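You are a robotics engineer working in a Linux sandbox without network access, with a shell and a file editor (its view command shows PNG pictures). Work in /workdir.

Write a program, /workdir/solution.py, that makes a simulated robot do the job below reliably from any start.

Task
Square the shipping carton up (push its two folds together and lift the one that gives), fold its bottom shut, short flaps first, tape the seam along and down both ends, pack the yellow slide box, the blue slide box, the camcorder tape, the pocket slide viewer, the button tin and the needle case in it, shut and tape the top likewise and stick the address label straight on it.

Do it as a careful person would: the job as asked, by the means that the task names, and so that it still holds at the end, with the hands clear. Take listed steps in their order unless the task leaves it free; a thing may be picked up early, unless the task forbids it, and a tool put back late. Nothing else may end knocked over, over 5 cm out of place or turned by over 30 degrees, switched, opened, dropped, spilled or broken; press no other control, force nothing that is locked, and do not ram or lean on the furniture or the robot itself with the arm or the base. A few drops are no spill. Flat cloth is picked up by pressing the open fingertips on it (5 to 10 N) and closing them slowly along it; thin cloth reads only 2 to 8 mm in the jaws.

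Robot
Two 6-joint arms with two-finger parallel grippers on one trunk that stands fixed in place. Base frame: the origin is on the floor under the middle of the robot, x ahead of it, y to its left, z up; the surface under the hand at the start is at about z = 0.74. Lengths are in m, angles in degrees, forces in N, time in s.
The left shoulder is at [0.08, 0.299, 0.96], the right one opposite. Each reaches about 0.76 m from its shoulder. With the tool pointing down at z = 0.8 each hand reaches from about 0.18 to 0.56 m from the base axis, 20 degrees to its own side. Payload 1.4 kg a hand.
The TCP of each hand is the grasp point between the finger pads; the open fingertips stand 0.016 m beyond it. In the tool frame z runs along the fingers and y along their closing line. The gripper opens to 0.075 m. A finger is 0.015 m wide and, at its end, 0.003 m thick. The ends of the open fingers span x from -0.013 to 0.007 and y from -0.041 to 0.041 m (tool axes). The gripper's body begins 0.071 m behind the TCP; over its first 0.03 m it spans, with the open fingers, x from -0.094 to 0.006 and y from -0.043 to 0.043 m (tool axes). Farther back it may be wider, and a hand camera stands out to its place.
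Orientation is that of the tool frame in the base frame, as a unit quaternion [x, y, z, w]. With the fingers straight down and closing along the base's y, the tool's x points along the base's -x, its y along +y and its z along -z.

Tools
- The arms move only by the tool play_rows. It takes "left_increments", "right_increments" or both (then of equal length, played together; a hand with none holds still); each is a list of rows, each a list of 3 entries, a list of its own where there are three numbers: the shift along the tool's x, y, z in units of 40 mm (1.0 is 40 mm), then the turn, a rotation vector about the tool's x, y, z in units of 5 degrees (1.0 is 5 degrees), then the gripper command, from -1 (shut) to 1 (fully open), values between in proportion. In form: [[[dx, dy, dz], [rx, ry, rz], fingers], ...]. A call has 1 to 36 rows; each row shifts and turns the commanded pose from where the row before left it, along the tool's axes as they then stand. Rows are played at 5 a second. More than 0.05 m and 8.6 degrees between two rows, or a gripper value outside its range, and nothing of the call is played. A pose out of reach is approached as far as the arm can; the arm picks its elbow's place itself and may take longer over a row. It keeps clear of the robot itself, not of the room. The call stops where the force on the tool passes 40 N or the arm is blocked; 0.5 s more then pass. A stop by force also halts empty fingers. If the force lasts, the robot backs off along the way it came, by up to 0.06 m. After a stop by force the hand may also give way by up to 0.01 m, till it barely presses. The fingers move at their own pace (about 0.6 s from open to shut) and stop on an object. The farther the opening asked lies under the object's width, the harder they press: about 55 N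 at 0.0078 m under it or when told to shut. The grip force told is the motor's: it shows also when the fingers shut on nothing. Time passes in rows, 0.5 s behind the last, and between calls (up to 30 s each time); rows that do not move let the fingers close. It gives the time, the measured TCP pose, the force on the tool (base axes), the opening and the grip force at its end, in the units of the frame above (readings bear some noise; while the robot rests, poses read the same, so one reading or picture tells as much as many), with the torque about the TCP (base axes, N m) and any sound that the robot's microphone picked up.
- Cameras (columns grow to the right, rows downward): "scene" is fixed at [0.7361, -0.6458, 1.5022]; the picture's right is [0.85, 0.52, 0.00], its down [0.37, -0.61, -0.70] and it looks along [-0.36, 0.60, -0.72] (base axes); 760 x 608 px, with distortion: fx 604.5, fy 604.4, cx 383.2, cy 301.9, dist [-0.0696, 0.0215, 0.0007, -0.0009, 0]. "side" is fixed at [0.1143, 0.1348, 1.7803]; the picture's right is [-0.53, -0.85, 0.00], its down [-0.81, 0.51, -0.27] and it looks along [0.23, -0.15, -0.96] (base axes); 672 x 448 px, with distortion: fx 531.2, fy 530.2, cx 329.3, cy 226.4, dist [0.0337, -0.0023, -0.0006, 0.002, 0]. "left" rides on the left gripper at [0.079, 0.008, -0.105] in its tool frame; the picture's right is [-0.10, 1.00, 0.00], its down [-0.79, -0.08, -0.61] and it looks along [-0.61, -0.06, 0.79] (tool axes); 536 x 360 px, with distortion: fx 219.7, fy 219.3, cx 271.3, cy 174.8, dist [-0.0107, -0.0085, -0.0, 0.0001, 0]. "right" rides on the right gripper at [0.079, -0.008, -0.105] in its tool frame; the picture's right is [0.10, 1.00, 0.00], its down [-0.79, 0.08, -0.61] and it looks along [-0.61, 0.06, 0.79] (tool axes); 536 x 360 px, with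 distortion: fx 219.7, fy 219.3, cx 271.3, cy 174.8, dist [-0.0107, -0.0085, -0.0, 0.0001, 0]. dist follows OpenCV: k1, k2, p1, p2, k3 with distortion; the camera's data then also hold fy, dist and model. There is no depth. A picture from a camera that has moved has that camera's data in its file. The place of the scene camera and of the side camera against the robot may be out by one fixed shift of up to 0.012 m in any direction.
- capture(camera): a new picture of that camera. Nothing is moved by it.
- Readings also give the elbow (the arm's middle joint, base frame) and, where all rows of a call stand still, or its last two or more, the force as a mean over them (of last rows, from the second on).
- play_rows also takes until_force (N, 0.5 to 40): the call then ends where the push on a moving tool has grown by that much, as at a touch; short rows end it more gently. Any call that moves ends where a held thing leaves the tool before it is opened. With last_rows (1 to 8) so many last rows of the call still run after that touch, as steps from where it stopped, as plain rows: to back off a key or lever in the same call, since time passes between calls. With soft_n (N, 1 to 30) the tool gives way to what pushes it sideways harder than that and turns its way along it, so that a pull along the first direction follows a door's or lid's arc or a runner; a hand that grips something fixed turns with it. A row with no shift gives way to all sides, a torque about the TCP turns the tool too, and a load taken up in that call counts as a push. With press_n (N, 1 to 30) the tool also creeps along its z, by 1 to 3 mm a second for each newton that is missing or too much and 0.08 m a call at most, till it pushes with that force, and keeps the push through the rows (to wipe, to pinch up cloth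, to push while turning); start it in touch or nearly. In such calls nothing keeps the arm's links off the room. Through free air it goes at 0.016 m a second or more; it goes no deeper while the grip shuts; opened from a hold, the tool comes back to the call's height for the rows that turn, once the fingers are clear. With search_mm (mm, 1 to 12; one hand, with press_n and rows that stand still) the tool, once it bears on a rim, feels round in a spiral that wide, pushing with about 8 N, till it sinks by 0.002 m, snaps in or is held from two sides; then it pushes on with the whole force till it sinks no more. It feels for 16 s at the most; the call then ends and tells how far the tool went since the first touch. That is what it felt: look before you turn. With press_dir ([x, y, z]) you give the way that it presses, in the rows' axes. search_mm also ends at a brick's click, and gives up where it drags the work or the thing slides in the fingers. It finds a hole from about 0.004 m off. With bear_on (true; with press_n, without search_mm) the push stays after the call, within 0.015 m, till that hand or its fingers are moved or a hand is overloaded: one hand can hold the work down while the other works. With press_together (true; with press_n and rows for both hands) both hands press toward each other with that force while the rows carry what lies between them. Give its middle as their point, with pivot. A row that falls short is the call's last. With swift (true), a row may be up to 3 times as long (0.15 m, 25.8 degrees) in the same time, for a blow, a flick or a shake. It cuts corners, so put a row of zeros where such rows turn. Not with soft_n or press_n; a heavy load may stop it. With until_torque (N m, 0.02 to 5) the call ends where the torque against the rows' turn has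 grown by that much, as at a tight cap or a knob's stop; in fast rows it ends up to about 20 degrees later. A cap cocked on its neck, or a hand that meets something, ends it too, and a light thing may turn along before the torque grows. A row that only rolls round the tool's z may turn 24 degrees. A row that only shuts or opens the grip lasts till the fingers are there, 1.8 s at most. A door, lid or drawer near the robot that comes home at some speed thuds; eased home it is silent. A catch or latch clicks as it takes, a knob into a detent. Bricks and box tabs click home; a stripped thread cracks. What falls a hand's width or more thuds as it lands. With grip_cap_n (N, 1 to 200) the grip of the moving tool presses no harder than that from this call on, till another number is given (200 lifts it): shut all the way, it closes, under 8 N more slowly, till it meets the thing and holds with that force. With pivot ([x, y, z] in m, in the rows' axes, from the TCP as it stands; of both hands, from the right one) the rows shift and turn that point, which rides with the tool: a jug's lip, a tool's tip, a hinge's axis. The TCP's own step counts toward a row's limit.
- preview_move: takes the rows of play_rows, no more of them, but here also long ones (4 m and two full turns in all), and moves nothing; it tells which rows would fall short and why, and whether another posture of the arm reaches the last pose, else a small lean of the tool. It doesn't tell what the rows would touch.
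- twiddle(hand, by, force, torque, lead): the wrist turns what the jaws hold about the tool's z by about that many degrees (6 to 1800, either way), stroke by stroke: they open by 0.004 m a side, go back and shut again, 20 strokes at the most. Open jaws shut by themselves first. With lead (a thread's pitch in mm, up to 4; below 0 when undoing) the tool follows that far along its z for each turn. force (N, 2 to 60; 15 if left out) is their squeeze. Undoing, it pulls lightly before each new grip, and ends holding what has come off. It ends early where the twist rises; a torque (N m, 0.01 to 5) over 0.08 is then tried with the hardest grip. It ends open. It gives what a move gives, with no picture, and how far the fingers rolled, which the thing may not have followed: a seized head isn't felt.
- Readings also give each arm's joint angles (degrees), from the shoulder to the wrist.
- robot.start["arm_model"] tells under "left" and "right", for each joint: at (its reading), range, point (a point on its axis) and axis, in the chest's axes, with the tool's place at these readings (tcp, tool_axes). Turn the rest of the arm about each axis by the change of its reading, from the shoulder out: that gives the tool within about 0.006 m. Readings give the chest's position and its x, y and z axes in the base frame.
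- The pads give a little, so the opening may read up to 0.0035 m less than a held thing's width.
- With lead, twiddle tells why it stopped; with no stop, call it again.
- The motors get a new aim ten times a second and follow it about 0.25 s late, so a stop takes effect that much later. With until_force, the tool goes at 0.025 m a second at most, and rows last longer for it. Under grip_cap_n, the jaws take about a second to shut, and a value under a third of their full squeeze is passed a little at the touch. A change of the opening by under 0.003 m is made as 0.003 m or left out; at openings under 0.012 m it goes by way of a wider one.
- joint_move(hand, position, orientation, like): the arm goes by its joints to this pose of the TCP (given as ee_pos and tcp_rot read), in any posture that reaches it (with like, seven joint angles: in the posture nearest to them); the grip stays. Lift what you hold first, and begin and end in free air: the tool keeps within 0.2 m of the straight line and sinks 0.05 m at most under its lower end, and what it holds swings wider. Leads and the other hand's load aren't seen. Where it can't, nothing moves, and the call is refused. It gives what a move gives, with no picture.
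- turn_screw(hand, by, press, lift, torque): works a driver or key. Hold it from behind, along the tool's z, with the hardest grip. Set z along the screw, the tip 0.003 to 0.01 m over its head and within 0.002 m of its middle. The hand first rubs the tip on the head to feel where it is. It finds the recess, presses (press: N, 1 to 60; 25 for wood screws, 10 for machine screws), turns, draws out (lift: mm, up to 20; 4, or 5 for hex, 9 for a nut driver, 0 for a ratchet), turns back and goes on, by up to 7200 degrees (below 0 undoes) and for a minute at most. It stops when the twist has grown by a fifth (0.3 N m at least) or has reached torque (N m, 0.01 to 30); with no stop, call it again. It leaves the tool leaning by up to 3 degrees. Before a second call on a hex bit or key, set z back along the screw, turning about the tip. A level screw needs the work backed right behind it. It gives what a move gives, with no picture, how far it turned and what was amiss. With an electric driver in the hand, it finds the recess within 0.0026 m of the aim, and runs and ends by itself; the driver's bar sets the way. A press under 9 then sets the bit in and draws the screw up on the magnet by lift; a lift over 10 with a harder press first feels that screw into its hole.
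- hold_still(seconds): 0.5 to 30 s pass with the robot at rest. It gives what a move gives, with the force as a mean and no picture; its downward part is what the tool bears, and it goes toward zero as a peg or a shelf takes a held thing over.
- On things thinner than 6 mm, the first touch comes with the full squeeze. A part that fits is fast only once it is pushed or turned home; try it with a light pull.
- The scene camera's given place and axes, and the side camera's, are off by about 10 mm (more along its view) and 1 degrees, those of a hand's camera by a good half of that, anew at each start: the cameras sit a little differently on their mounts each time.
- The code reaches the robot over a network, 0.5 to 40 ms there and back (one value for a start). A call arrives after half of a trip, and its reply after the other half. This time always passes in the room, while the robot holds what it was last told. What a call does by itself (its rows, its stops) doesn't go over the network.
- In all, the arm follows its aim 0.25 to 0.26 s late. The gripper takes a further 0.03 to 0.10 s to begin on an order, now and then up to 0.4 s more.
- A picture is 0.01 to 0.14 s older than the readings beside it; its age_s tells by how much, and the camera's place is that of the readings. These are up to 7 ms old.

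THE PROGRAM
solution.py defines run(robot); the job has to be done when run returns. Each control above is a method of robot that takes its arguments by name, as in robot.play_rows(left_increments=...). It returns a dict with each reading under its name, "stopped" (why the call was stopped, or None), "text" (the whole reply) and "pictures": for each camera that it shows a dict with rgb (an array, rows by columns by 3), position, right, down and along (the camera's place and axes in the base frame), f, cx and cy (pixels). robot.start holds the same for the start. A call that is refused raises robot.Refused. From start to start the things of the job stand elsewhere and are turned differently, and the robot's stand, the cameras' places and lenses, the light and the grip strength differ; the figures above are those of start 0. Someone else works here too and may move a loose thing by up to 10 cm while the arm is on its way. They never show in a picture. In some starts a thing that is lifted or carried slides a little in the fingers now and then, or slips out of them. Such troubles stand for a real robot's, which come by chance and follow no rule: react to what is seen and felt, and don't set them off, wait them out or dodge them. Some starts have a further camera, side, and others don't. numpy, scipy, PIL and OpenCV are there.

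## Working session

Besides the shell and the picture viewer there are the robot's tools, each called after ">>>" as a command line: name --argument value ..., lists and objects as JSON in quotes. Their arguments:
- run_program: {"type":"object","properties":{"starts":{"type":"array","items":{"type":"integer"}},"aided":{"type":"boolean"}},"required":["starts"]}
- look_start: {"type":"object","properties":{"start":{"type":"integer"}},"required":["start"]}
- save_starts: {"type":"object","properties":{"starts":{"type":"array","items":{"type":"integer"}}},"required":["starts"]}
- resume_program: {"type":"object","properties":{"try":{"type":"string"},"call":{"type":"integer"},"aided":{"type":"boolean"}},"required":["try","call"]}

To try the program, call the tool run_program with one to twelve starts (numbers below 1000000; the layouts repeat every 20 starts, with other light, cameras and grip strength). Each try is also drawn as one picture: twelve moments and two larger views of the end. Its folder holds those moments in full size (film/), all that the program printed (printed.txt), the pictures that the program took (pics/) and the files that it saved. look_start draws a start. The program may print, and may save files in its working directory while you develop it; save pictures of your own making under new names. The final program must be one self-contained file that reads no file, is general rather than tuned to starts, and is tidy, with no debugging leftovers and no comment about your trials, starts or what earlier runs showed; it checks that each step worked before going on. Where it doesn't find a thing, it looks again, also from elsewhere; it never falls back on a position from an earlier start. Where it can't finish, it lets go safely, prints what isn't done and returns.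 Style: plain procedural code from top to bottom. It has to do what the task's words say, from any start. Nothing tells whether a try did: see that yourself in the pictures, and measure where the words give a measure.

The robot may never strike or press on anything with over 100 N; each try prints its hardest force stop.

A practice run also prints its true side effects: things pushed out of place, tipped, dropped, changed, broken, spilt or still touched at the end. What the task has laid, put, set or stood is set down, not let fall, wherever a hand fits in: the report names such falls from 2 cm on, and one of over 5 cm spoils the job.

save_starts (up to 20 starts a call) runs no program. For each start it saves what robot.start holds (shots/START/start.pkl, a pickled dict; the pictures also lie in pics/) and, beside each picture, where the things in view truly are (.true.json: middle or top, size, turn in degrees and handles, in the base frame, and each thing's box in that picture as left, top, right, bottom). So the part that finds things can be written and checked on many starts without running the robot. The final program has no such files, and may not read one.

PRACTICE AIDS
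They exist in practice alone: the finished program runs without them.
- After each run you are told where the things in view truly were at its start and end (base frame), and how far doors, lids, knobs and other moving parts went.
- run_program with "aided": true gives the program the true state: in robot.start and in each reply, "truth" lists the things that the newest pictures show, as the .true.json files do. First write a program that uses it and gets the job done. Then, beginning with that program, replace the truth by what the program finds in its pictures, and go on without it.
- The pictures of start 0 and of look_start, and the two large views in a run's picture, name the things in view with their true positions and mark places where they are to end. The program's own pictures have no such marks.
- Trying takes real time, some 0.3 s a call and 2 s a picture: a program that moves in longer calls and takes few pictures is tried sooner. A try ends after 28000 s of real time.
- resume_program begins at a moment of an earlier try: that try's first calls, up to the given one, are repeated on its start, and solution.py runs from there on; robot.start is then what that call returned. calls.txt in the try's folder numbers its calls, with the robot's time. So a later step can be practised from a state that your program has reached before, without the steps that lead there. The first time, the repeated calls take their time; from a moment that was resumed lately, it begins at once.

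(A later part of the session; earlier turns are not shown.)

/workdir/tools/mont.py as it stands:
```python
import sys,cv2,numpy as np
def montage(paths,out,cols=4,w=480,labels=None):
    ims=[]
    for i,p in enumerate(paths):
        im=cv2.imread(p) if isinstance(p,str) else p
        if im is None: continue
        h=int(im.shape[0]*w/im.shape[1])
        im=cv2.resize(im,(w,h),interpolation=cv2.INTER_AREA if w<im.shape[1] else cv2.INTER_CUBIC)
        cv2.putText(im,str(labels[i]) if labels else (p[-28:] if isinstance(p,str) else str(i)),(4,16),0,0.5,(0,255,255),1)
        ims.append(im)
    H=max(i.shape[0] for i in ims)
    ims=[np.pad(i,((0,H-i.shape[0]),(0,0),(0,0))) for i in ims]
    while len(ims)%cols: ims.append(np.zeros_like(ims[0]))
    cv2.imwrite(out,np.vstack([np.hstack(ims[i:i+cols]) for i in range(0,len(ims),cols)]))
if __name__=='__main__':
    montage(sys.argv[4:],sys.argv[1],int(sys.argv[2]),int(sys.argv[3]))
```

View /workdir/v/m.png

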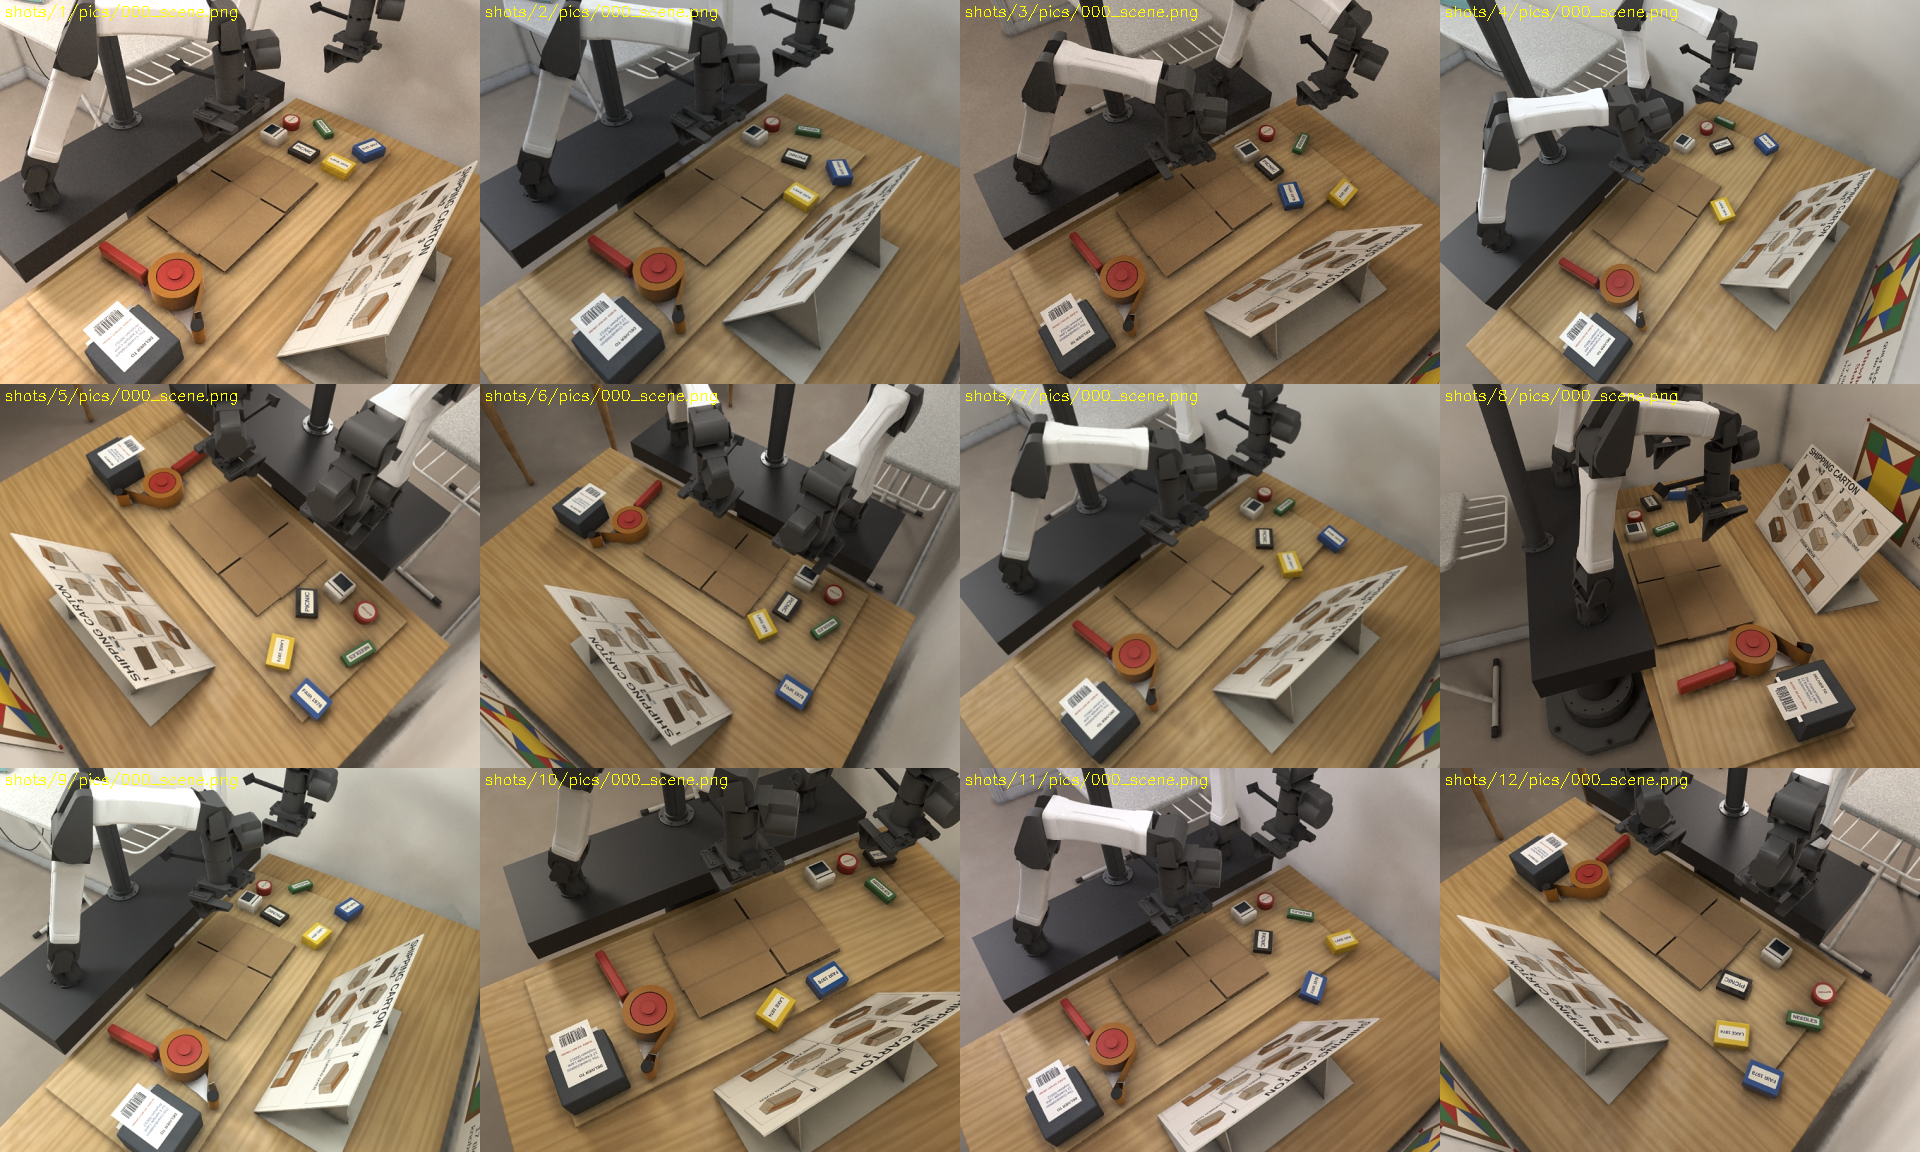

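```bash
cd /workdir; python3 tools/mont.py v/m.png 4 480 shots/{1,2,3,4,5,8,9,10,13,14,17,19}/pics/000_side.png
python3 - <<'E'
import json,glob,pickle
seen=set()
for s in [0,15,19,18,8,2]:
    T={}
    for f in glob.glob(f'shots/{s}/pics/*.true.json'):
        for t in json.load(open(f))['things']: T[t['name']]=t
    for n,t in T.items():
        if n not in seen and 'carton' in n:
            t.pop('box',None); print(s,t); seen.add(n)
for s in range(20):
    T={}
    for f in glob.glob(f'shots/{s}/pics/*.true.json'):
        for t in json.load(open(f))['things']: T[t['name']]=t
    c=T['shipping carton']['centre']
    print(s,c[1],' '.join(f"{n[:4]}({T[n]['centre'][0]:.2f},{T[n]['centre'][1]-c[1]:.2f},{T[n]['centre'][2]:.3f},t{T[n]['tilt']})" for n in ['yellow slide box','blue slide box','camcorder tape','pocket slide viewer','button tin','needle case'] if n in T))
E
```

```text
0 {'name': 'shipping carton', 'centre': [0.31, 0.005, 0.751], 'size': [0.22, 0.096, 0.004], 'yaw': -90.0, 'tilt': 0, 'foot_top_z': [0.749, 0.752]}
0 {'name': 'shipping carton inside', 'top': [0.268, 0.005, 0.827], 'size': [0.208, 0.138], 'yaw': -90.0}
0 {'name': 'shipping carton back bottom flap', 'centre': [0.224, -0.145, 0.76], 'handles': [[0.194, -0.181, 0.76]], 'moves': 'turns', 'axis': [0.0, -1.0, 0.0], 'pivot': [0.262, -0.145, 0.76], 'now': 0.0, 'shut_open': [90.0, 0.0]}
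0 {'name': 'shipping carton back wall', 'centre': [0.31, -0.145, 0.76], 'moves': 'turns', 'axis': [-1.0, 0.0, 0.0], 'pivot': [0.31, -0.255, 0.758], 'now': 178.0, 'shut_open': [90.0, 0.0]}
0 {'name': 'shipping carton right bottom flap', 'centre': [0.227, -0.18, 0.753], 'handles': [[0.198, -0.156, 0.753]], 'moves': 'turns', 'axis': [0.0, 1.0, -0.03], 'pivot': [0.266, -0.18, 0.753], 'now': -0.0, 'shut_open': [90.0, 0.0]}
0 {'name': 'shipping carton right wall', 'centre': [0.31, -0.18, 0.753], 'moves': 'turns', 'axis': [-1.0, 0.0, 0.0], 'pivot': [0.31, -0.105, 0.752], 'now': 2.0, 'shut_open': [90.0, 0.0]}
0 {'name': 'shipping carton front bottom flap', 'centre': [0.224, 0.005, 0.751], 'handles': [[0.194, 0.041, 0.751]], 'moves': 'turns', 'axis': [0.0, 1.0, 0.0], 'pivot': [0.262, 0.005, 0.751], 'now': 0.0, 'shut_open': [90.0, 0.0]}
0 {'name': 'shipping carton left bottom flap', 'centre': [0.228, 0.04, 0.757], 'handles': [[0.198, 0.016, 0.758]], 'moves': 'turns', 'axis': [0.0, -1.0, 0.03], 'pivot': [0.266, 0.04, 0.757], 'now': 0.0, 'shut_open': [90.0, 0.0]}
15 {'name': 'shipping carton left wall', 'centre': [0.31, 0.04, 0.757], 'moves': 'turns', 'axis': [-1.0, 0.0, 0.0], 'pivot': [0.31, -0.035, 0.758], 'now': 2.0, 'shut_open': [90.0, 0.0]}
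18 {'name': 'shipping carton left top flap', 'centre': [0.397, 0.042, 0.757], 'handles': [[0.427, 0.042, 0.757]], 'moves': 'turns', 'axis': [0.0, 1.0, -0.03], 'pivot': [0.359, 0.041, 0.757], 'now': 0.0, 'shut_open': [90.0, 0.0]}
8 {'name': 'shipping carton back top flap', 'centre': [0.398, -0.254, 0.76], 'handles': [[0.427, -0.254, 0.76]], 'moves': 'turns', 'axis': [0.02, 1.0, 0.0], 'pivot': [0.359, -0.253, 0.76], 'now': 0.0, 'shut_open': [90.0, 0.0]}
8 {'name': 'shipping carton right top flap', 'centre': [0.393, -0.289, 0.753], 'handles': [[0.423, -0.289, 0.753]], 'moves': 'turns', 'axis': [-0.02, -1.0, 0.03], 'pivot': [0.355, -0.288, 0.753], 'now': -0.0, 'shut_open': [90.0, 0.0]}
8 {'name': 'shipping carton front top flap', 'centre': [0.4, -0.104, 0.751], 'handles': [[0.43, -0.105, 0.751]], 'moves': 'turns', 'axis': [-0.02, -1.0, 0.0], 'pivot': [0.362, -0.103, 0.751], 'now': 0.0, 'shut_open': [90.0, 0.0]}
0 0.005 yell(0.48,0.15,0.764,t0) blue(0.54,0.26,0.761,t8) camc(0.38,0.16,0.758,t0) pock(0.29,0.35,0.766,t0) butt(0.28,0.17,0.762,t0) need(0.34,0.27,0.759,t0)
1 0.116 yell(0.44,0.18,0.764,t0) blue(0.47,0.30,0.764,t0) camc(0.33,0.18,0.758,t0) pock(0.23,0.18,0.766,t0) butt(0.23,0.27,0.762,t0) need(0.31,0.31,0.759,t0)
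2 0.105 yell(0.48,0.06,0.764,t0) blue(0.50,0.21,0.764,t0) camc(0.38,0.19,0.758,t0) pock(0.23,0.18,0.766,t0) butt(0.23,0.27,0.762,t0) need(0.34,0.32,0.759,t0)
3 0.099 yell(0.53,0.29,0.761,t12) blue(0.45,0.16,0.764,t0) camc(0.33,0.19,0.758,t0) pock(0.24,0.17,0.766,t0) butt(0.22,0.27,0.762,t0) need(0.32,0.33,0.759,t0)
4 0.155 yell(0.49,0.02,0.764,t0) blue(0.47,0.35,0.764,t0) camc(0.34,0.26,0.758,t0) pock(0.23,0.19,0.766,t0) butt(0.25,0.30,0.762,t0) need(0.29,0.37,0.754,t19)
5 0.183 yell(0.47,0.21,0.764,t0) blue(0.49,0.33,0.764,t0) camc(0.33,0.16,0.758,t0) pock(0.24,0.18,0.766,t0) butt(0.24,0.27,0.762,t0) need(0.33,0.33,0.759,t0)
6 0.104 yell(0.42,0.16,0.764,t0) blue(0.53,0.32,0.762,t17) camc(0.33,0.18,0.758,t0) pock(0.23,0.18,0.766,t0) butt(0.23,0.27,0.762,t0) need(0.33,0.30,0.759,t0)
7 0.124 yell(0.49,0.15,0.764,t0) blue(0.53,0.33,0.762,t11) camc(0.37,0.19,0.758,t0) pock(0.26,0.26,0.766,t0) butt(0.25,0.35,0.762,t0) need(0.34,0.35,0.759,t0)
8 -0.102 yell(0.52,0.22,0.764,t0) blue(0.43,0.37,0.761,t10) camc(0.33,0.34,0.758,t0) pock(0.24,0.19,0.766,t0) butt(0.25,0.27,0.762,t0) need(0.33,0.18,0.759,t0)
9 0.06 yell(0.47,0.16,0.764,t0) blue(0.51,0.32,0.764,t0) camc(0.32,0.18,0.758,t0) pock(0.23,0.19,0.766,t0) butt(0.23,0.27,0.762,t0) need(0.33,0.35,0.759,t0)
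10 0.083 yell(0.49,-0.10,0.764,t0) blue(0.48,0.03,0.764,t0) camc(0.23,0.37,0.755,t9) pock(0.22,0.18,0.766,t0) butt(0.22,0.27,0.762,t0) need(0.33,0.30,0.759,t0)
11 0.074 yell(0.49,0.34,0.764,t0) blue(0.55,0.16,0.761,t8) camc(0.35,0.16,0.758,t0) pock(0.23,0.19,0.766,t0) butt(0.23,0.27,0.762,t0) need(0.34,0.32,0.759,t0)
12 0.173 yell(0.48,0.23,0.764,t0) blue(0.51,0.35,0.764,t0) camc(0.37,0.16,0.758,t0) pock(0.23,0.19,0.766,t0) butt(0.25,0.34,0.762,t0) need(0.34,0.34,0.759,t0)
13 0.021 yell(0.53,0.15,0.762,t10) blue(0.52,0.25,0.762,t9) camc(0.26,0.16,0.758,t0) pock(0.25,0.36,0.766,t13) butt(0.31,0.26,0.762,t0) need(0.34,0.34,0.759,t0)
14 0.042 yell(0.53,0.25,0.762,t10) blue(0.48,0.34,0.764,t0) camc(0.34,0.19,0.758,t0) pock(0.23,0.18,0.766,t0) butt(0.27,0.27,0.762,t0) need(0.34,0.33,0.759,t0)
15 0.005 yell(0.45,0.18,0.764,t0) blue(0.45,0.30,0.764,t0) camc(0.35,0.15,0.758,t0) pock(0.27,0.17,0.766,t0) butt(0.28,0.35,0.762,t0) need(0.34,0.27,0.759,t0)
16 0.114 yell(0.50,0.11,0.764,t0) blue(0.51,0.31,0.764,t0) camc(0.37,0.19,0.758,t0) pock(0.24,0.19,0.766,t0) butt(0.37,0.34,0.762,t0) need(0.28,0.35,0.759,t0)
17 0.115 yell(0.54,0.18,0.761,t8) blue(0.49,0.32,0.764,t0) camc(0.35,0.20,0.758,t0) pock(0.24,0.18,0.766,t0) butt(0.27,0.29,0.762,t0) need(0.31,0.37,0.754,t18)
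18 0.006 yell(0.52,0.18,0.764,t0) blue(0.52,0.28,0.764,t0) camc(0.38,0.34,0.758,t0) pock(0.23,0.18,0.766,t0) butt(0.23,0.27,0.762,t0) need(0.28,0.37,0.757,t10)
19 0.005 yell(0.50,0.30,0.764,t0) blue(0.54,0.18,0.760,t11) camc(0.34,0.15,0.758,t0) pock(0.25,0.18,0.766,t0) butt(0.27,0.35,0.762,t0) need(0.35,0.32,0.759,t0)
```

View /workdir/v/m.png

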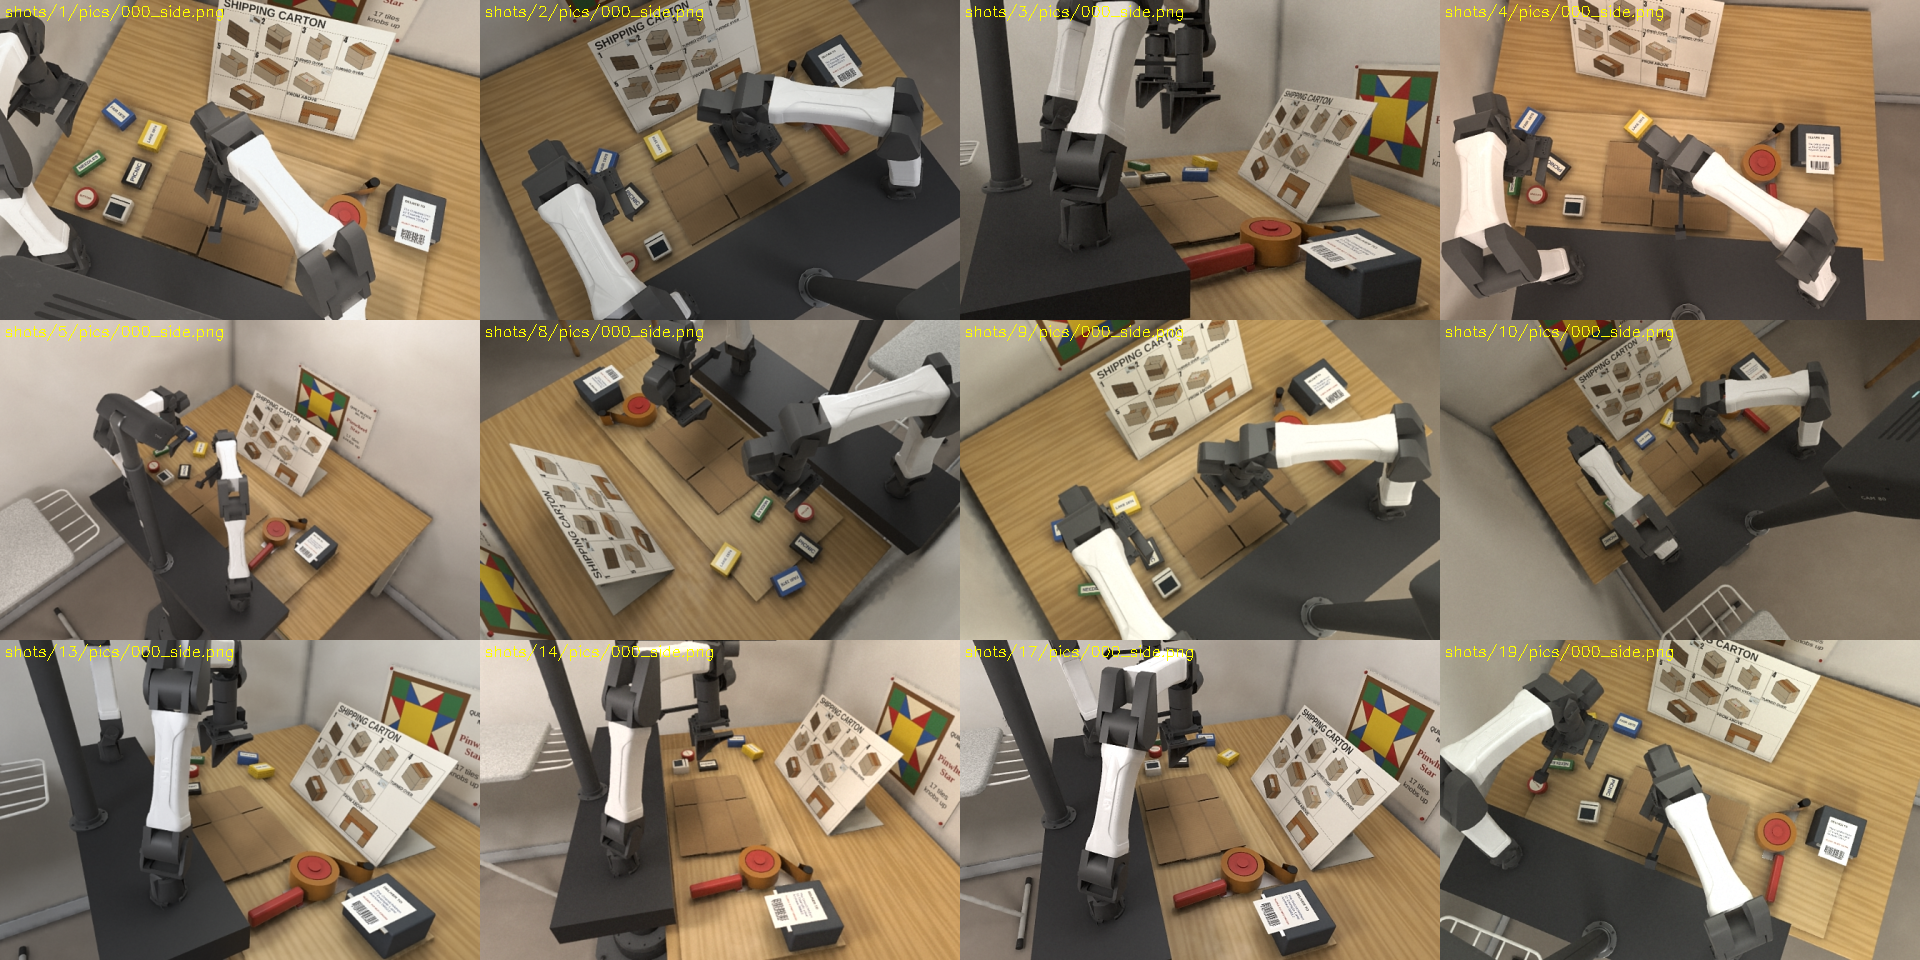

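```bash
cd /workdir; cat > solution.py <<'E'
import numpy as np, time
from scipy.spatial.transform import Rotation as Rot
def pose(r,h): return np.array(r[h+'_ee_pos']),Rot.from_quat(r[h+'_tcp_rot'])
def R(yaw=0,pitch=0,roll=0):
    # pitch: fingers lean outward from straight down
    return Rot.from_euler('z',yaw,degrees=True)*Rot.from_euler('y',-pitch,degrees=True)*Rot.from_quat([0,1,0,0])*Rot.from_euler('z',roll,degrees=True)
def run(robot):
    print([a for a in dir(robot) if not a.startswith('_')])
    r=robot.start
    print(r.keys())
    t0=time.time()
    r=robot.play_rows(right_increments=[[[0,0,0],[0,0,0],1]]*2)
    print(time.time()-t0,r.keys(),list(r['pictures']))
    print(r['text'])
    for i in range(3):
        r=robot.play_rows(right_increments=[[[0,-0.5,0],[0,0,0],1]]*2)
        print(r['t'],r['right_ee_pos'],r['right_tcp_rot'],r['right_ft_force'])
    for i in range(3):
        r=robot.play_rows(right_increments=[[[0,0,0],[0,0,0],1]]*2)
        print(r['t'],r['right_ee_pos'],r['right_tcp_rot'],r['right_ft_force'])
    for p,q in [((0.42,-0.1,1.02),R(0,80)),((0.50,-0.17,0.98),R(0,90)),((0.50,-0.0,0.98),R(0,90)),((0.5,-0.1,0.90),R(0,80)),((0.40,-0.33,0.93),R(0,10)),((0.33,-0.33,0.90),R(0,0)),((0.40,-0.26,0.86),R(-70,30)),((0.32,-0.50,0.88),R(0,40)),((0.40,-0.50,0.93),R(0,0)),((0.42,-0.40,0.89),R(70,0))]:
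        try:
            r=robot.joint_move(hand='right',position=list(p),orientation=list(q.as_quat()))
            print(p,q.as_quat().round(3),r['t'],r['right_ee_pos'],r['right_tcp_rot'],r['right_ft_force'],r['right_joint angles'],r['stopped'])
            t0=time.time()
            c=robot.capture(camera='right')
            print(time.time()-t0,c.keys())
        except robot.Refused as e: print('refused',e)
    print(c['text'])
    c=robot.capture(camera='scene')
    print(c.get('truth'))
E
```

```text
(no output)
```

>>> run_program --starts '[0]' --aided true

```text
start 0: the program ran to its end; ended at 19 s after 28 calls; force stops 0; side effects: none; picture: runs/002_start0/film.png
truly, at the start (base frame, m): shipping carton middle [0.31, 0.005, 0.751], turned -90.0 degrees; yellow slide box middle [0.485, 0.156, 0.764], turned 136.0 degrees; shipping carton inside top [0.268, 0.005, 0.827], turned -90.0 degrees; blue slide box middle [0.543, 0.26, 0.761], turned -159.0 degrees; camcorder tape middle [0.376, 0.163, 0.758], turned -99.0 degrees; pocket slide viewer middle [0.294, 0.358, 0.766], turned 151.0 degrees; button tin middle [0.283, 0.17, 0.762], turned 133.0 degrees; needle case middle [0.335, 0.275, 0.759], turned 0.0 degrees; address label middle [0.415, -0.495, 0.824], turned -90.0 degrees; shipping carton back bottom flap middle [0.224, -0.145, 0.76], turned to 0.0 degrees (shut 90.0, open 0.0); shipping carton back wall middle [0.31, -0.145, 0.76], turned to 178.0 degrees (shut 90.0, open 0.0); shipping carton right bottom flap middle [0.227, -0.18, 0.753], turned to -0.0 degrees (shut 90.0, open 0.0); shipping carton right wall middle [0.31, -0.18, 0.753], turned to 2.0 degrees (shut 90.0, open 0.0); packing board middle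 [0.34, -0.1, 0.744], turned -90.0 degrees; shipping carton front bottom flap middle [0.224, 0.005, 0.751], turned to 0.0 degrees (shut 90.0, open 0.0); shipping carton left bottom flap middle [0.228, 0.04, 0.757], turned to 0.0 degrees (shut 90.0, open 0.0)
truly, at the end (base frame, m): shipping carton middle [0.31, 0.005, 0.751], turned -90.0 degrees; yellow slide box middle [0.485, 0.156, 0.764], turned 136.0 degrees; shipping carton inside top [0.268, 0.005, 0.827], turned -90.0 degrees; blue slide box middle [0.543, 0.26, 0.761], turned -159.0 degrees; camcorder tape middle [0.376, 0.163, 0.758], turned -99.0 degrees; pocket slide viewer middle [0.294, 0.358, 0.766], turned 151.0 degrees; button tin middle [0.283, 0.17, 0.762], turned 133.0 degrees; needle case middle [0.335, 0.275, 0.759], turned 0.0 degrees; address label middle [0.415, -0.495, 0.824], turned -90.0 degrees; red tape gun middle [0.348, -0.353, 0.778], turned 5.0 degrees; label feeder middle [0.441, -0.495, 0.786], turned -90.0 degrees; shipping carton right wall middle [0.31, -0.18, 0.753], turned to 2.0 degrees (shut 90.0, open 0.0); shipping carton back top flap middle [0.396, -0.145, 0.76], turned to 0.0 degrees (shut 90.0, open 0.0); shipping carton back wall middle [0.31, -0.145, 0.76], turned to 178.0 degrees (shut 90.0, open 0.0); shipping carton right bottom flap middle [0.227, -0.18, 0.753], turned to -0.0 degrees (shut 90.0, open 0.0); shipping carton left wall middle [0.31, 0.04, 0.757], turned to 2.0 degrees (shut 90.0, open 0.0)
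truly, parts that move: shipping carton back bottom flap turns from 90 (shut) to 0 (open) degrees: 0 at the start, 0 to 0 on the way, 0 at the end; shipping carton back wall turns from 90 (shut) to 0 (open) degrees: 178 at the start, 178 to 178 on the way, 178 at the end; shipping carton right bottom flap turns from 90 (shut) to 0 (open) degrees: -0 at the start, -0 to -0 on the way, -0 at the end; shipping carton right wall turns from 90 (shut) to 0 (open) degrees: 2 at the start, 2 to 2 on the way, 2 at the end; shipping carton front bottom flap turns from 90 (shut) to 0 (open) degrees: 0 at the start, 0 to 0 on the way, 0 at the end; shipping carton left bottom flap turns from 90 (shut) to 0 (open) degrees: 0 at the start, 0 to 0 on the way, 0 at the end; shipping carton back top flap turns from 90 (shut) to 0 (open) degrees: 0 at the start, 0 to 0 on the way, 0 at the end; shipping carton right top flap turns from 90 (shut) to 0 (open) degrees: -0 at the start, -0 to -0 on the way, -0 at the end
t': 0, 'foot_top_z': [0.749, 0.752]}, {'name': 'yellow slide box', 'centre': [0.485, 0.156, 0.764], 'size': [0.075, 0.054, 0.03], 'yaw': 136.0, 'tilt': 0, 'foot_top_z': [0.749, 0.779]}, {'name': 'shipping carton inside', 'top': [0.268, 0.005, 0.827], 'size': [0.208, 0.138], 'yaw': -90.0}, {'name': 'blue slide box', 'centre': [0.543, 0.26, 0.761], 'size': [0.075, 0.054, 0.03], 'yaw': -159.0, 'tilt': 8, 'foot_top_z': [0.74, 0.782]}, {'name': 'camcorder tape', 'centre': [0.376, 0.163, 0.758], 'size': [0.075, 0.053, 0.018], 'yaw': -99.0, 'tilt': 0, 'foot_top_z': [0.749, 0.767]}, {'name': 'pocket slide viewer', 'centre': [0.294, 0.358, 0.766], 'size': [0.056, 0.06, 0.034], 'yaw': 151.0, 'tilt': 0, 'foot_top_z': [0.749, 0.783]}, {'name': 'button tin', 'centre': [0.283, 0.17, 0.762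], 'size': [0.054, 0.054, 0.026], 'yaw': 133.0, 'tilt': 0, 'foot_top_z': [0.749, 0.775]}, {'name': 'needle case', 'centre': [0.335, 0.275, 0.759], 'size': [0.08, 0.03, 0.02], 'yaw': 0.0, 'tilt': 0, 'foot_top_z': [0.749, 0.769]}, {'name': 'address label', 'centre': [0.415, -0.495, 0.824], 'size': [0.076, 0.114, 0.0], 'yaw': -90.0, 'tilt': 0, 'foot_top_z': [0.823, 0.825]}, {'name': 'red tape gun', 'centre': [0.348, -0.353, 0.778], 'size': [0.307, 0.125, 0.058], 'yaw': 5.0, 'tilt': 0, 'foot_top_z': [0.749, 0.807], 'handles': [[0.257, -0.378, 0.778]]}, {'name': 'label feeder', 'centre': [0.441, -0.495, 0.786], 'size': [0.12, 0.118, 0.075], 'yaw': -90.0, 'tilt': 0, 'foot_top_z': [0.749, 0.824]}, {'name': 'shipping carton right wall', 'centre': [0.31, -0.18, 0.753], 'moves': 'turns', 'axis': [-1.0, 0.0, 0.0], 'pivot': [0.31, -0.105, 0.752], 'now': 2.0, 'shut_open': [90.0, 0.0]}, {'name': 'shipping carton back top flap', 'centre': [0.396, -0.145, 0.76], 'handles': [[0.426, -0.145, 0.76]], 'moves': 'turns', 'axis': [0.0, 1.0, 0.0], 'pivot': [0.358, -0.145, 0.76], 'now': 0.0, 'shut_open': [90.0, 0.0]}, {'name': 'shipping carton back wall', 'centre': [0.31, -0.145, 0.76], 'moves': 'turns', 'axis': [-1.0, 0.0, 0.0], 'pivot': [0.31, -0.255, 0.758], 'now': 178.0, 'shut_open': [90.0, 0.0]}, {'name': 'shipping carton right bottom flap', 'centre': [0.227, -0.18, 0.753], 'handles': [[0.198, -0.156, 0.753]], 'moves': 'turns', 'axis': [0.0, 1.0, -0.03], 'pivot': [0.266, -0.18, 0.753], 'now': -0.0, 'shut_open': [90.0, 0.0]}, {'name': 'shipping carton left wall', 'centre': [0.31, 0.04, 0.757], 'moves': 'turns', 'axis': [-1.0, 0.0, 0.0], 'pivot': [0.31, -0.035, 0.758], 'now': 2.0, 'shut_open': [90.0, 0.0]}]
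```

```bash
cd /workdir; ls -R runs/002_start0 | head -70; cut -c1-600 runs/002_start0/printed.txt; cat runs/002_start0/calls.txt | cut -c1-300 | head -12
```

```text
runs/002_start0:
calls.txt
film
film.png
pics
printed.txt
solution.py

runs/002_start0/film:
00_0s.png
01_0s.png
02_6s.png
03_6s.png
04_11s.png
05_11s.png
06_16s.png
07_16s.png
08_19s.png
09_19s.png
10_19s.png
11_19s.png

runs/002_start0/pics:
000_left.json
000_left.png
000_right.json
000_right.png
000_scene.json
000_scene.png
000_side.json
000_side.png
010_right.json
010_right.png
012_right.json
012_right.png
014_right.json
014_right.png
017_right.json
017_right.png
019_right.json
019_right.png
021_right.json
021_right.png
023_right.json
023_right.png
026_right.json
026_right.png
028_right.json
028_right.png
030_right.json
030_right.png
031_scene.json
031_scene.png
['Refused', 'start']
dict_keys(['stopped', 'text', 't', 'left_ee_pos', 'left_tcp_rot', 'left_ft_force', 'left_wrist_torque', 'left_width', 'left_grasp_force', 'left_joint angles', 'left_elbow', 'right_ee_pos', 'right_tcp_rot', 'right_ft_force', 'right_wrist_torque', 'right_width', 'right_grasp_force', 'right_joint angles', 'right_elbow', 'chest position', 'chest axes', 'truth', 'pictures', 'arm_model'])
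0.5291681289672852 dict_keys(['stopped', 'text', 't', 'left_ee_pos', 'left_tcp_rot', 'left_ft_force', 'left_mean force', 'left_wrist_torque', 'left_width', 'left_grasp_force', 'left_joint angles', 'left_elbow', 'right_ee_pos', 'right_tcp_rot', 'right_ft_force', 'right_mean force', 'right_wrist_torque', 'right_width', 'right_grasp_force', 'right_joint angles', 'right_elbow', "right joints allow a turn about the tool's z of", 'chest position', 'chest axes', 'truth', 'pictures']) []
t: 1.0
left_ee_pos: [0.3446, 0.2889, 0.9655]
left_tcp_rot: [0.006, 1.0, 0.003, 0.0]
left_ft_force: [0.2, 0.0, 0.1]
left_mean force: [0.11, 0.29, -0.11]
left_wrist_torque: [-0.02, -0.02, 0.0]
left_width: 0.075
left_grasp_force: 0.0
left_joint angles: [2.3, 12.4, 0.0, 94.1, 73.5, 90.4, 1.5]
left_elbow: [0.137, 0.2971, 1.2179]
right_ee_pos: [0.2623, -0.0795, 1.0065]
right_tcp_rot: [-0.001, 1.0, 0.0, 0.004]
right_ft_force: [0.2, 0.4, -0.2]
right_mean force: [-0.08, -0.04, -0.14]
right_wrist_torque: [0.0, 0.02, -0.02]
right_width: 0.075
right_grasp_force: 0.0
right_joint angles: [42.0, 12.8, 0.0, 84.1, 82.6, 90.3, 41.9]
right_elbow: [0.1181, -0.2471, 1.217]
right joints allow a turn about the tool's z of: [70.0, -170.0]
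chest position: [-0.0, 0.0002, 0.9601]
chest axes: [[1.0, 0.0, 0.0], [0.0, 1.0, 0.0], [0.0, 0.0, 1.0]]
1.9 [0.2633, -0.1172, 1.0046] [-0.001, 1.0, -0.003, 0.002] [2.3, 2.0, 1.6]
2.9 [0.263, -0.1576, 1.0059] [-0.001, 1.0, -0.004, 0.001] [1.4, 0.6, 0.6]
3.8 [0.2633, -0.1988, 1.0058] [-0.001, 1.0, -0.004, 0.002] [1.3, 0.9, 1.4]
4.7 [0.2633, -0.199, 1.0058] [0.0, 1.0, -0.004, 0.002] [2.0, 1.5, 0.8]
5.6 [0.2633, -0.199, 1.0058] [0.0, 1.0, -0.004, 0.002] [1.3, 0.6, 1.9]
6.5 [0.2633, -0.199, 1.0058] [0.0, 1.0, -0.004, 0.002] [2.0, 0.3, 0.7]
(0.42, -0.1, 1.02) [0.    0.766 0.    0.643] 7.9 [0.4218, -0.0988, 1.0192] [-0.003, 0.768, 0.001, 0.64] [0.8, 0.7, 0.5] [44.2, -6.6, 0.0, 136.6, -25.7, 132.9, 9.7] None
0.38355183601379395 dict_keys(['stopped', 'text', 'taken', 'truth', 'pictures'])
(0.5, -0.17, 0.98) [0.    0.707 0.    0.707] 8.9 [0.5006, -0.1675, 0.9887] [0.003, 0.702, 0.003, 0.712] [0.9, 0.3, 2.0] [25.8, 9.9, 0.0, 143.1, -63.9, 115.8, 0.1] None
0.3573753833770752 dict_keys(['stopped', 'text', 'taken', 'truth', 'pictures'])
(0.5, -0.0, 0.98) [0.    0.707 0.    0.707] 10.0 [0.4985, -0.0026, 0.985] [0.005, 0.705, 0.008, 0.71] [-1.0, -0.9, 0.2] [47.4, 27.0, 0.0, 118.6, -56.2, 137.1, 0.6] None
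0.349977970123291 dict_keys(['stopped', 'text', 'taken', 'truth', 'pictures'])
(0.5, -0.1, 0.9) [0.    0.766 0.    0.643] 10.9 [0.5004, -0.0985, 0.8947] [-0.004, 0.769, -0.008, 0.639] [1.8, 0.8, -1.8] [35.5, 26.8, 0.0, 133.5, -57.3, 125.2, 6.6] None
0.5370182991027832 dict_keys(['stopped', 'text', 'taken', 'truth', 'pictures'])
(0.4, -0.33, 0.93) [0.    0.996 0.    0.087] 12.4 [0.397, -0.329, 0.9221] [0.0, 0.997, -0.004, 0.079] [0.3, 0.2, -0.9] [-4.4, 16.8, 0.0, 97.6, 56.6, 89.8, -4.4] None
0.4021918773651123 dict_keys(['stopped', 'text', 'taken', 'truth', 'pictures'])
(0.33, -0.33, 0.9) [0. 1. 0. 0.] 13.3 [0.3326, -0.328, 0.8986] [0.001, 1.0, 0.003, 0.0] [2.2, -0.7, 0.3] [-5.3, 12.7, 0.0, 109.2, 58.1, 89.7, -5.1] None
0.3596839904785156 dict_keys(['stopped', 'text', 'taken', 'truth', 'pictures'])
(0.4, -0.26, 0.86) [ 0.554  0.791 -0.148  0.212] 14.6 [0.4, -0.2598, 0.8639] [0.554, 0.792, -0.144, 0.21] [-0.4, -1.2, 0.3] [14.0, 17.9, 0.0, 110.9, 47.5, 119.3, 82.9] None
0.4345591068267822 dict_keys(['stopped', 'text', 'taken', 'truth', 'pictures'])
(0.32, -0.5, 0.88) [0.    0.94  0.    0.342] 16.1 [0.3199, -0.5, 0.8783] [0.004, 0.943, 0.003, 0.334] [0.9, -1.6, 0.1] [-46.6, 0.1, 0.0, 133.1, 17.8, 62.6, -39.0] None
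0.5498671531677246 dict_keys(['stopped', 'text', 'taken', 'truth', 'pictures'])
(0.4, -0.5, 0.93) [0. 1. 0. 0.] 17.6 [0.3989, -0.4997, 0.9314] [-0.003, 1.0, 0.002, 0.004] [-3.0, 1.9, -1.0] [-27.7, 36.8, 0.0, 66.9, 76.0, 89.6, -28.0] None
0.3475208282470703 dict_keys(['stopped', 'text', 'taken', 'truth', 'pictures'])
(0.42, -0.4, 0.89) [-0.574  0.819  0.     0.   ] 18.6 [0.4213, -0.4005, 0.888] [-0.567, 0.824, 0.006, 0.002] [2.8, 0.6, 0.6] [-9.2, 26.9, 0.0, 92.2, 61.2, 89.3, -78.4] None
0.3768172264099121 dict_keys(['stopped', 'text', 'taken', 'truth', 'pictures'])
taken
[{'name': 'shipping carton', 'centre': [0.31, 0.005, 0.751], 'size': [0.22, 0.096, 0.004], 'yaw': -90.0, 'tilt': 0, 'foot_top_z': [0.749, 0.752]}, {'name': 'yellow slide box', 'centre': [0.485, 0.156, 0.764], 'size': [0.075, 0.054, 0.03], 'yaw': 136.0, 'tilt': 0, 'foot_top_z': [0.749, 0.779]}, {'name': 'shipping carton inside', 'top': [0.268, 0.005, 0.827], 'size': [0.208, 0.138], 'yaw': -90.0}, {'name': 'blue slide box', 'centre': [0.543, 0.26, 0.761], 'size': [0.075, 0.054, 0.03], 'yaw': -159.0, 'tilt': 8, 'foot_top_z': [0.74, 0.782]}, {'name': 'camcorder tape', 'centre': [0.376, 0.163, 0.75
1 1.0 s play_rows
2 1.9 s play_rows
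3 2.9 s play_rows
4 3.8 s play_rows
5 4.7 s play_rows
6 5.6 s play_rows
7 6.5 s play_rows
8 7.9 s joint_move
9 7.9 s capture
10 8.9 s joint_move
11 8.9 s capture
12 10.0 s joint_move
```

View /workdir/runs/002_start0/film.png

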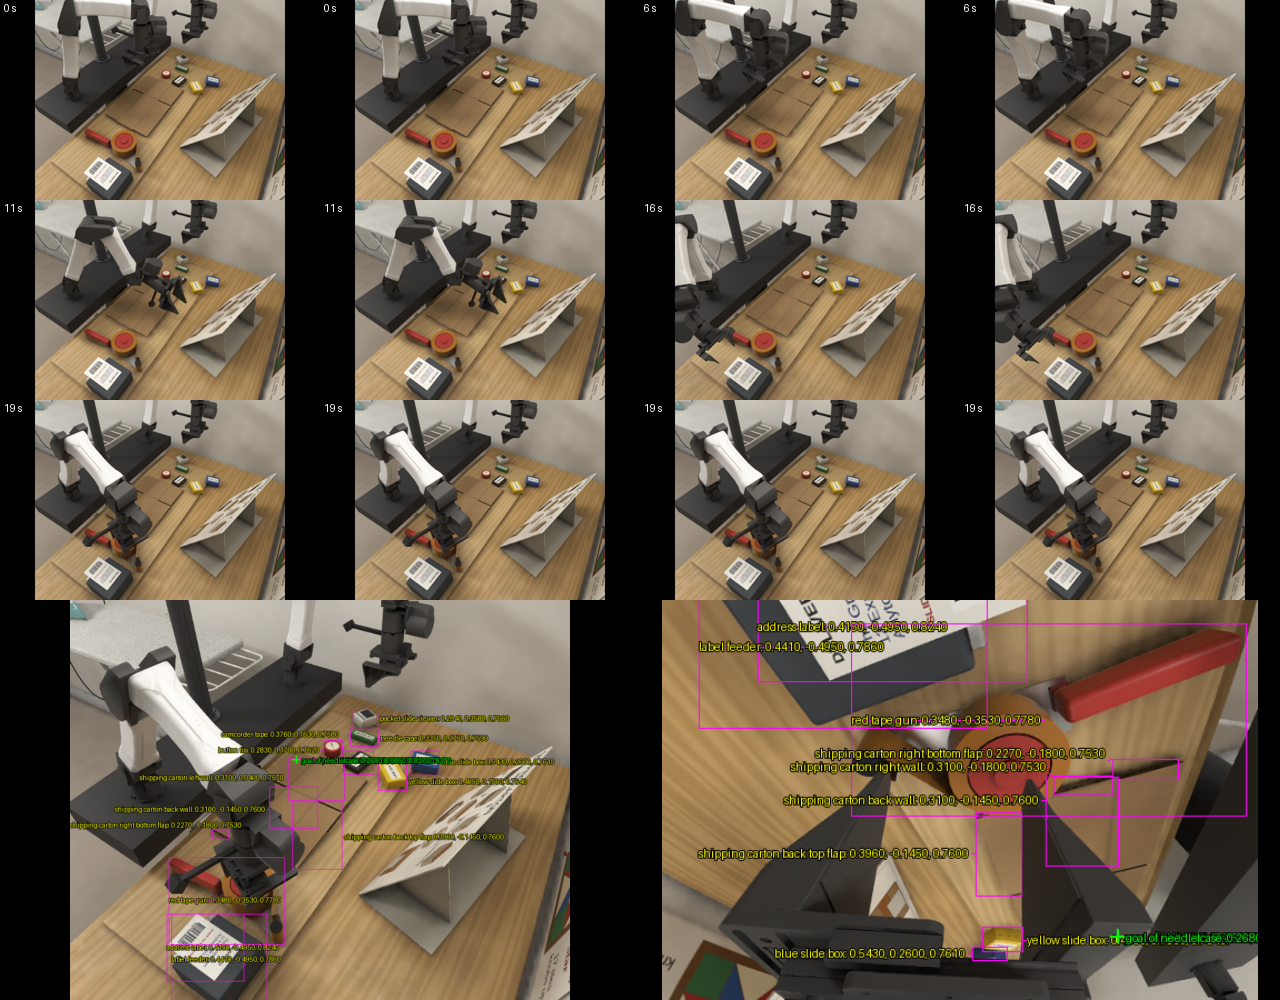

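```bash
cd /workdir; python3 - <<'E'
import sys; sys.path.insert(0,'tools')
from mont import *
P='runs/002_start0/pics/'
montage([cv2.rotate(cv2.imread(P+f'{i:03d}_right.png'),cv2.ROTATE_180) for i in (10,12,14,17)],'v/m.png',2,960)
montage([cv2.rotate(cv2.imread(P+f'{i:03d}_right.png'),cv2.ROTATE_180) for i in (19,21,23,26,28,30)],'v/m2.png',3,640)
E
```

```text
(no output)
```

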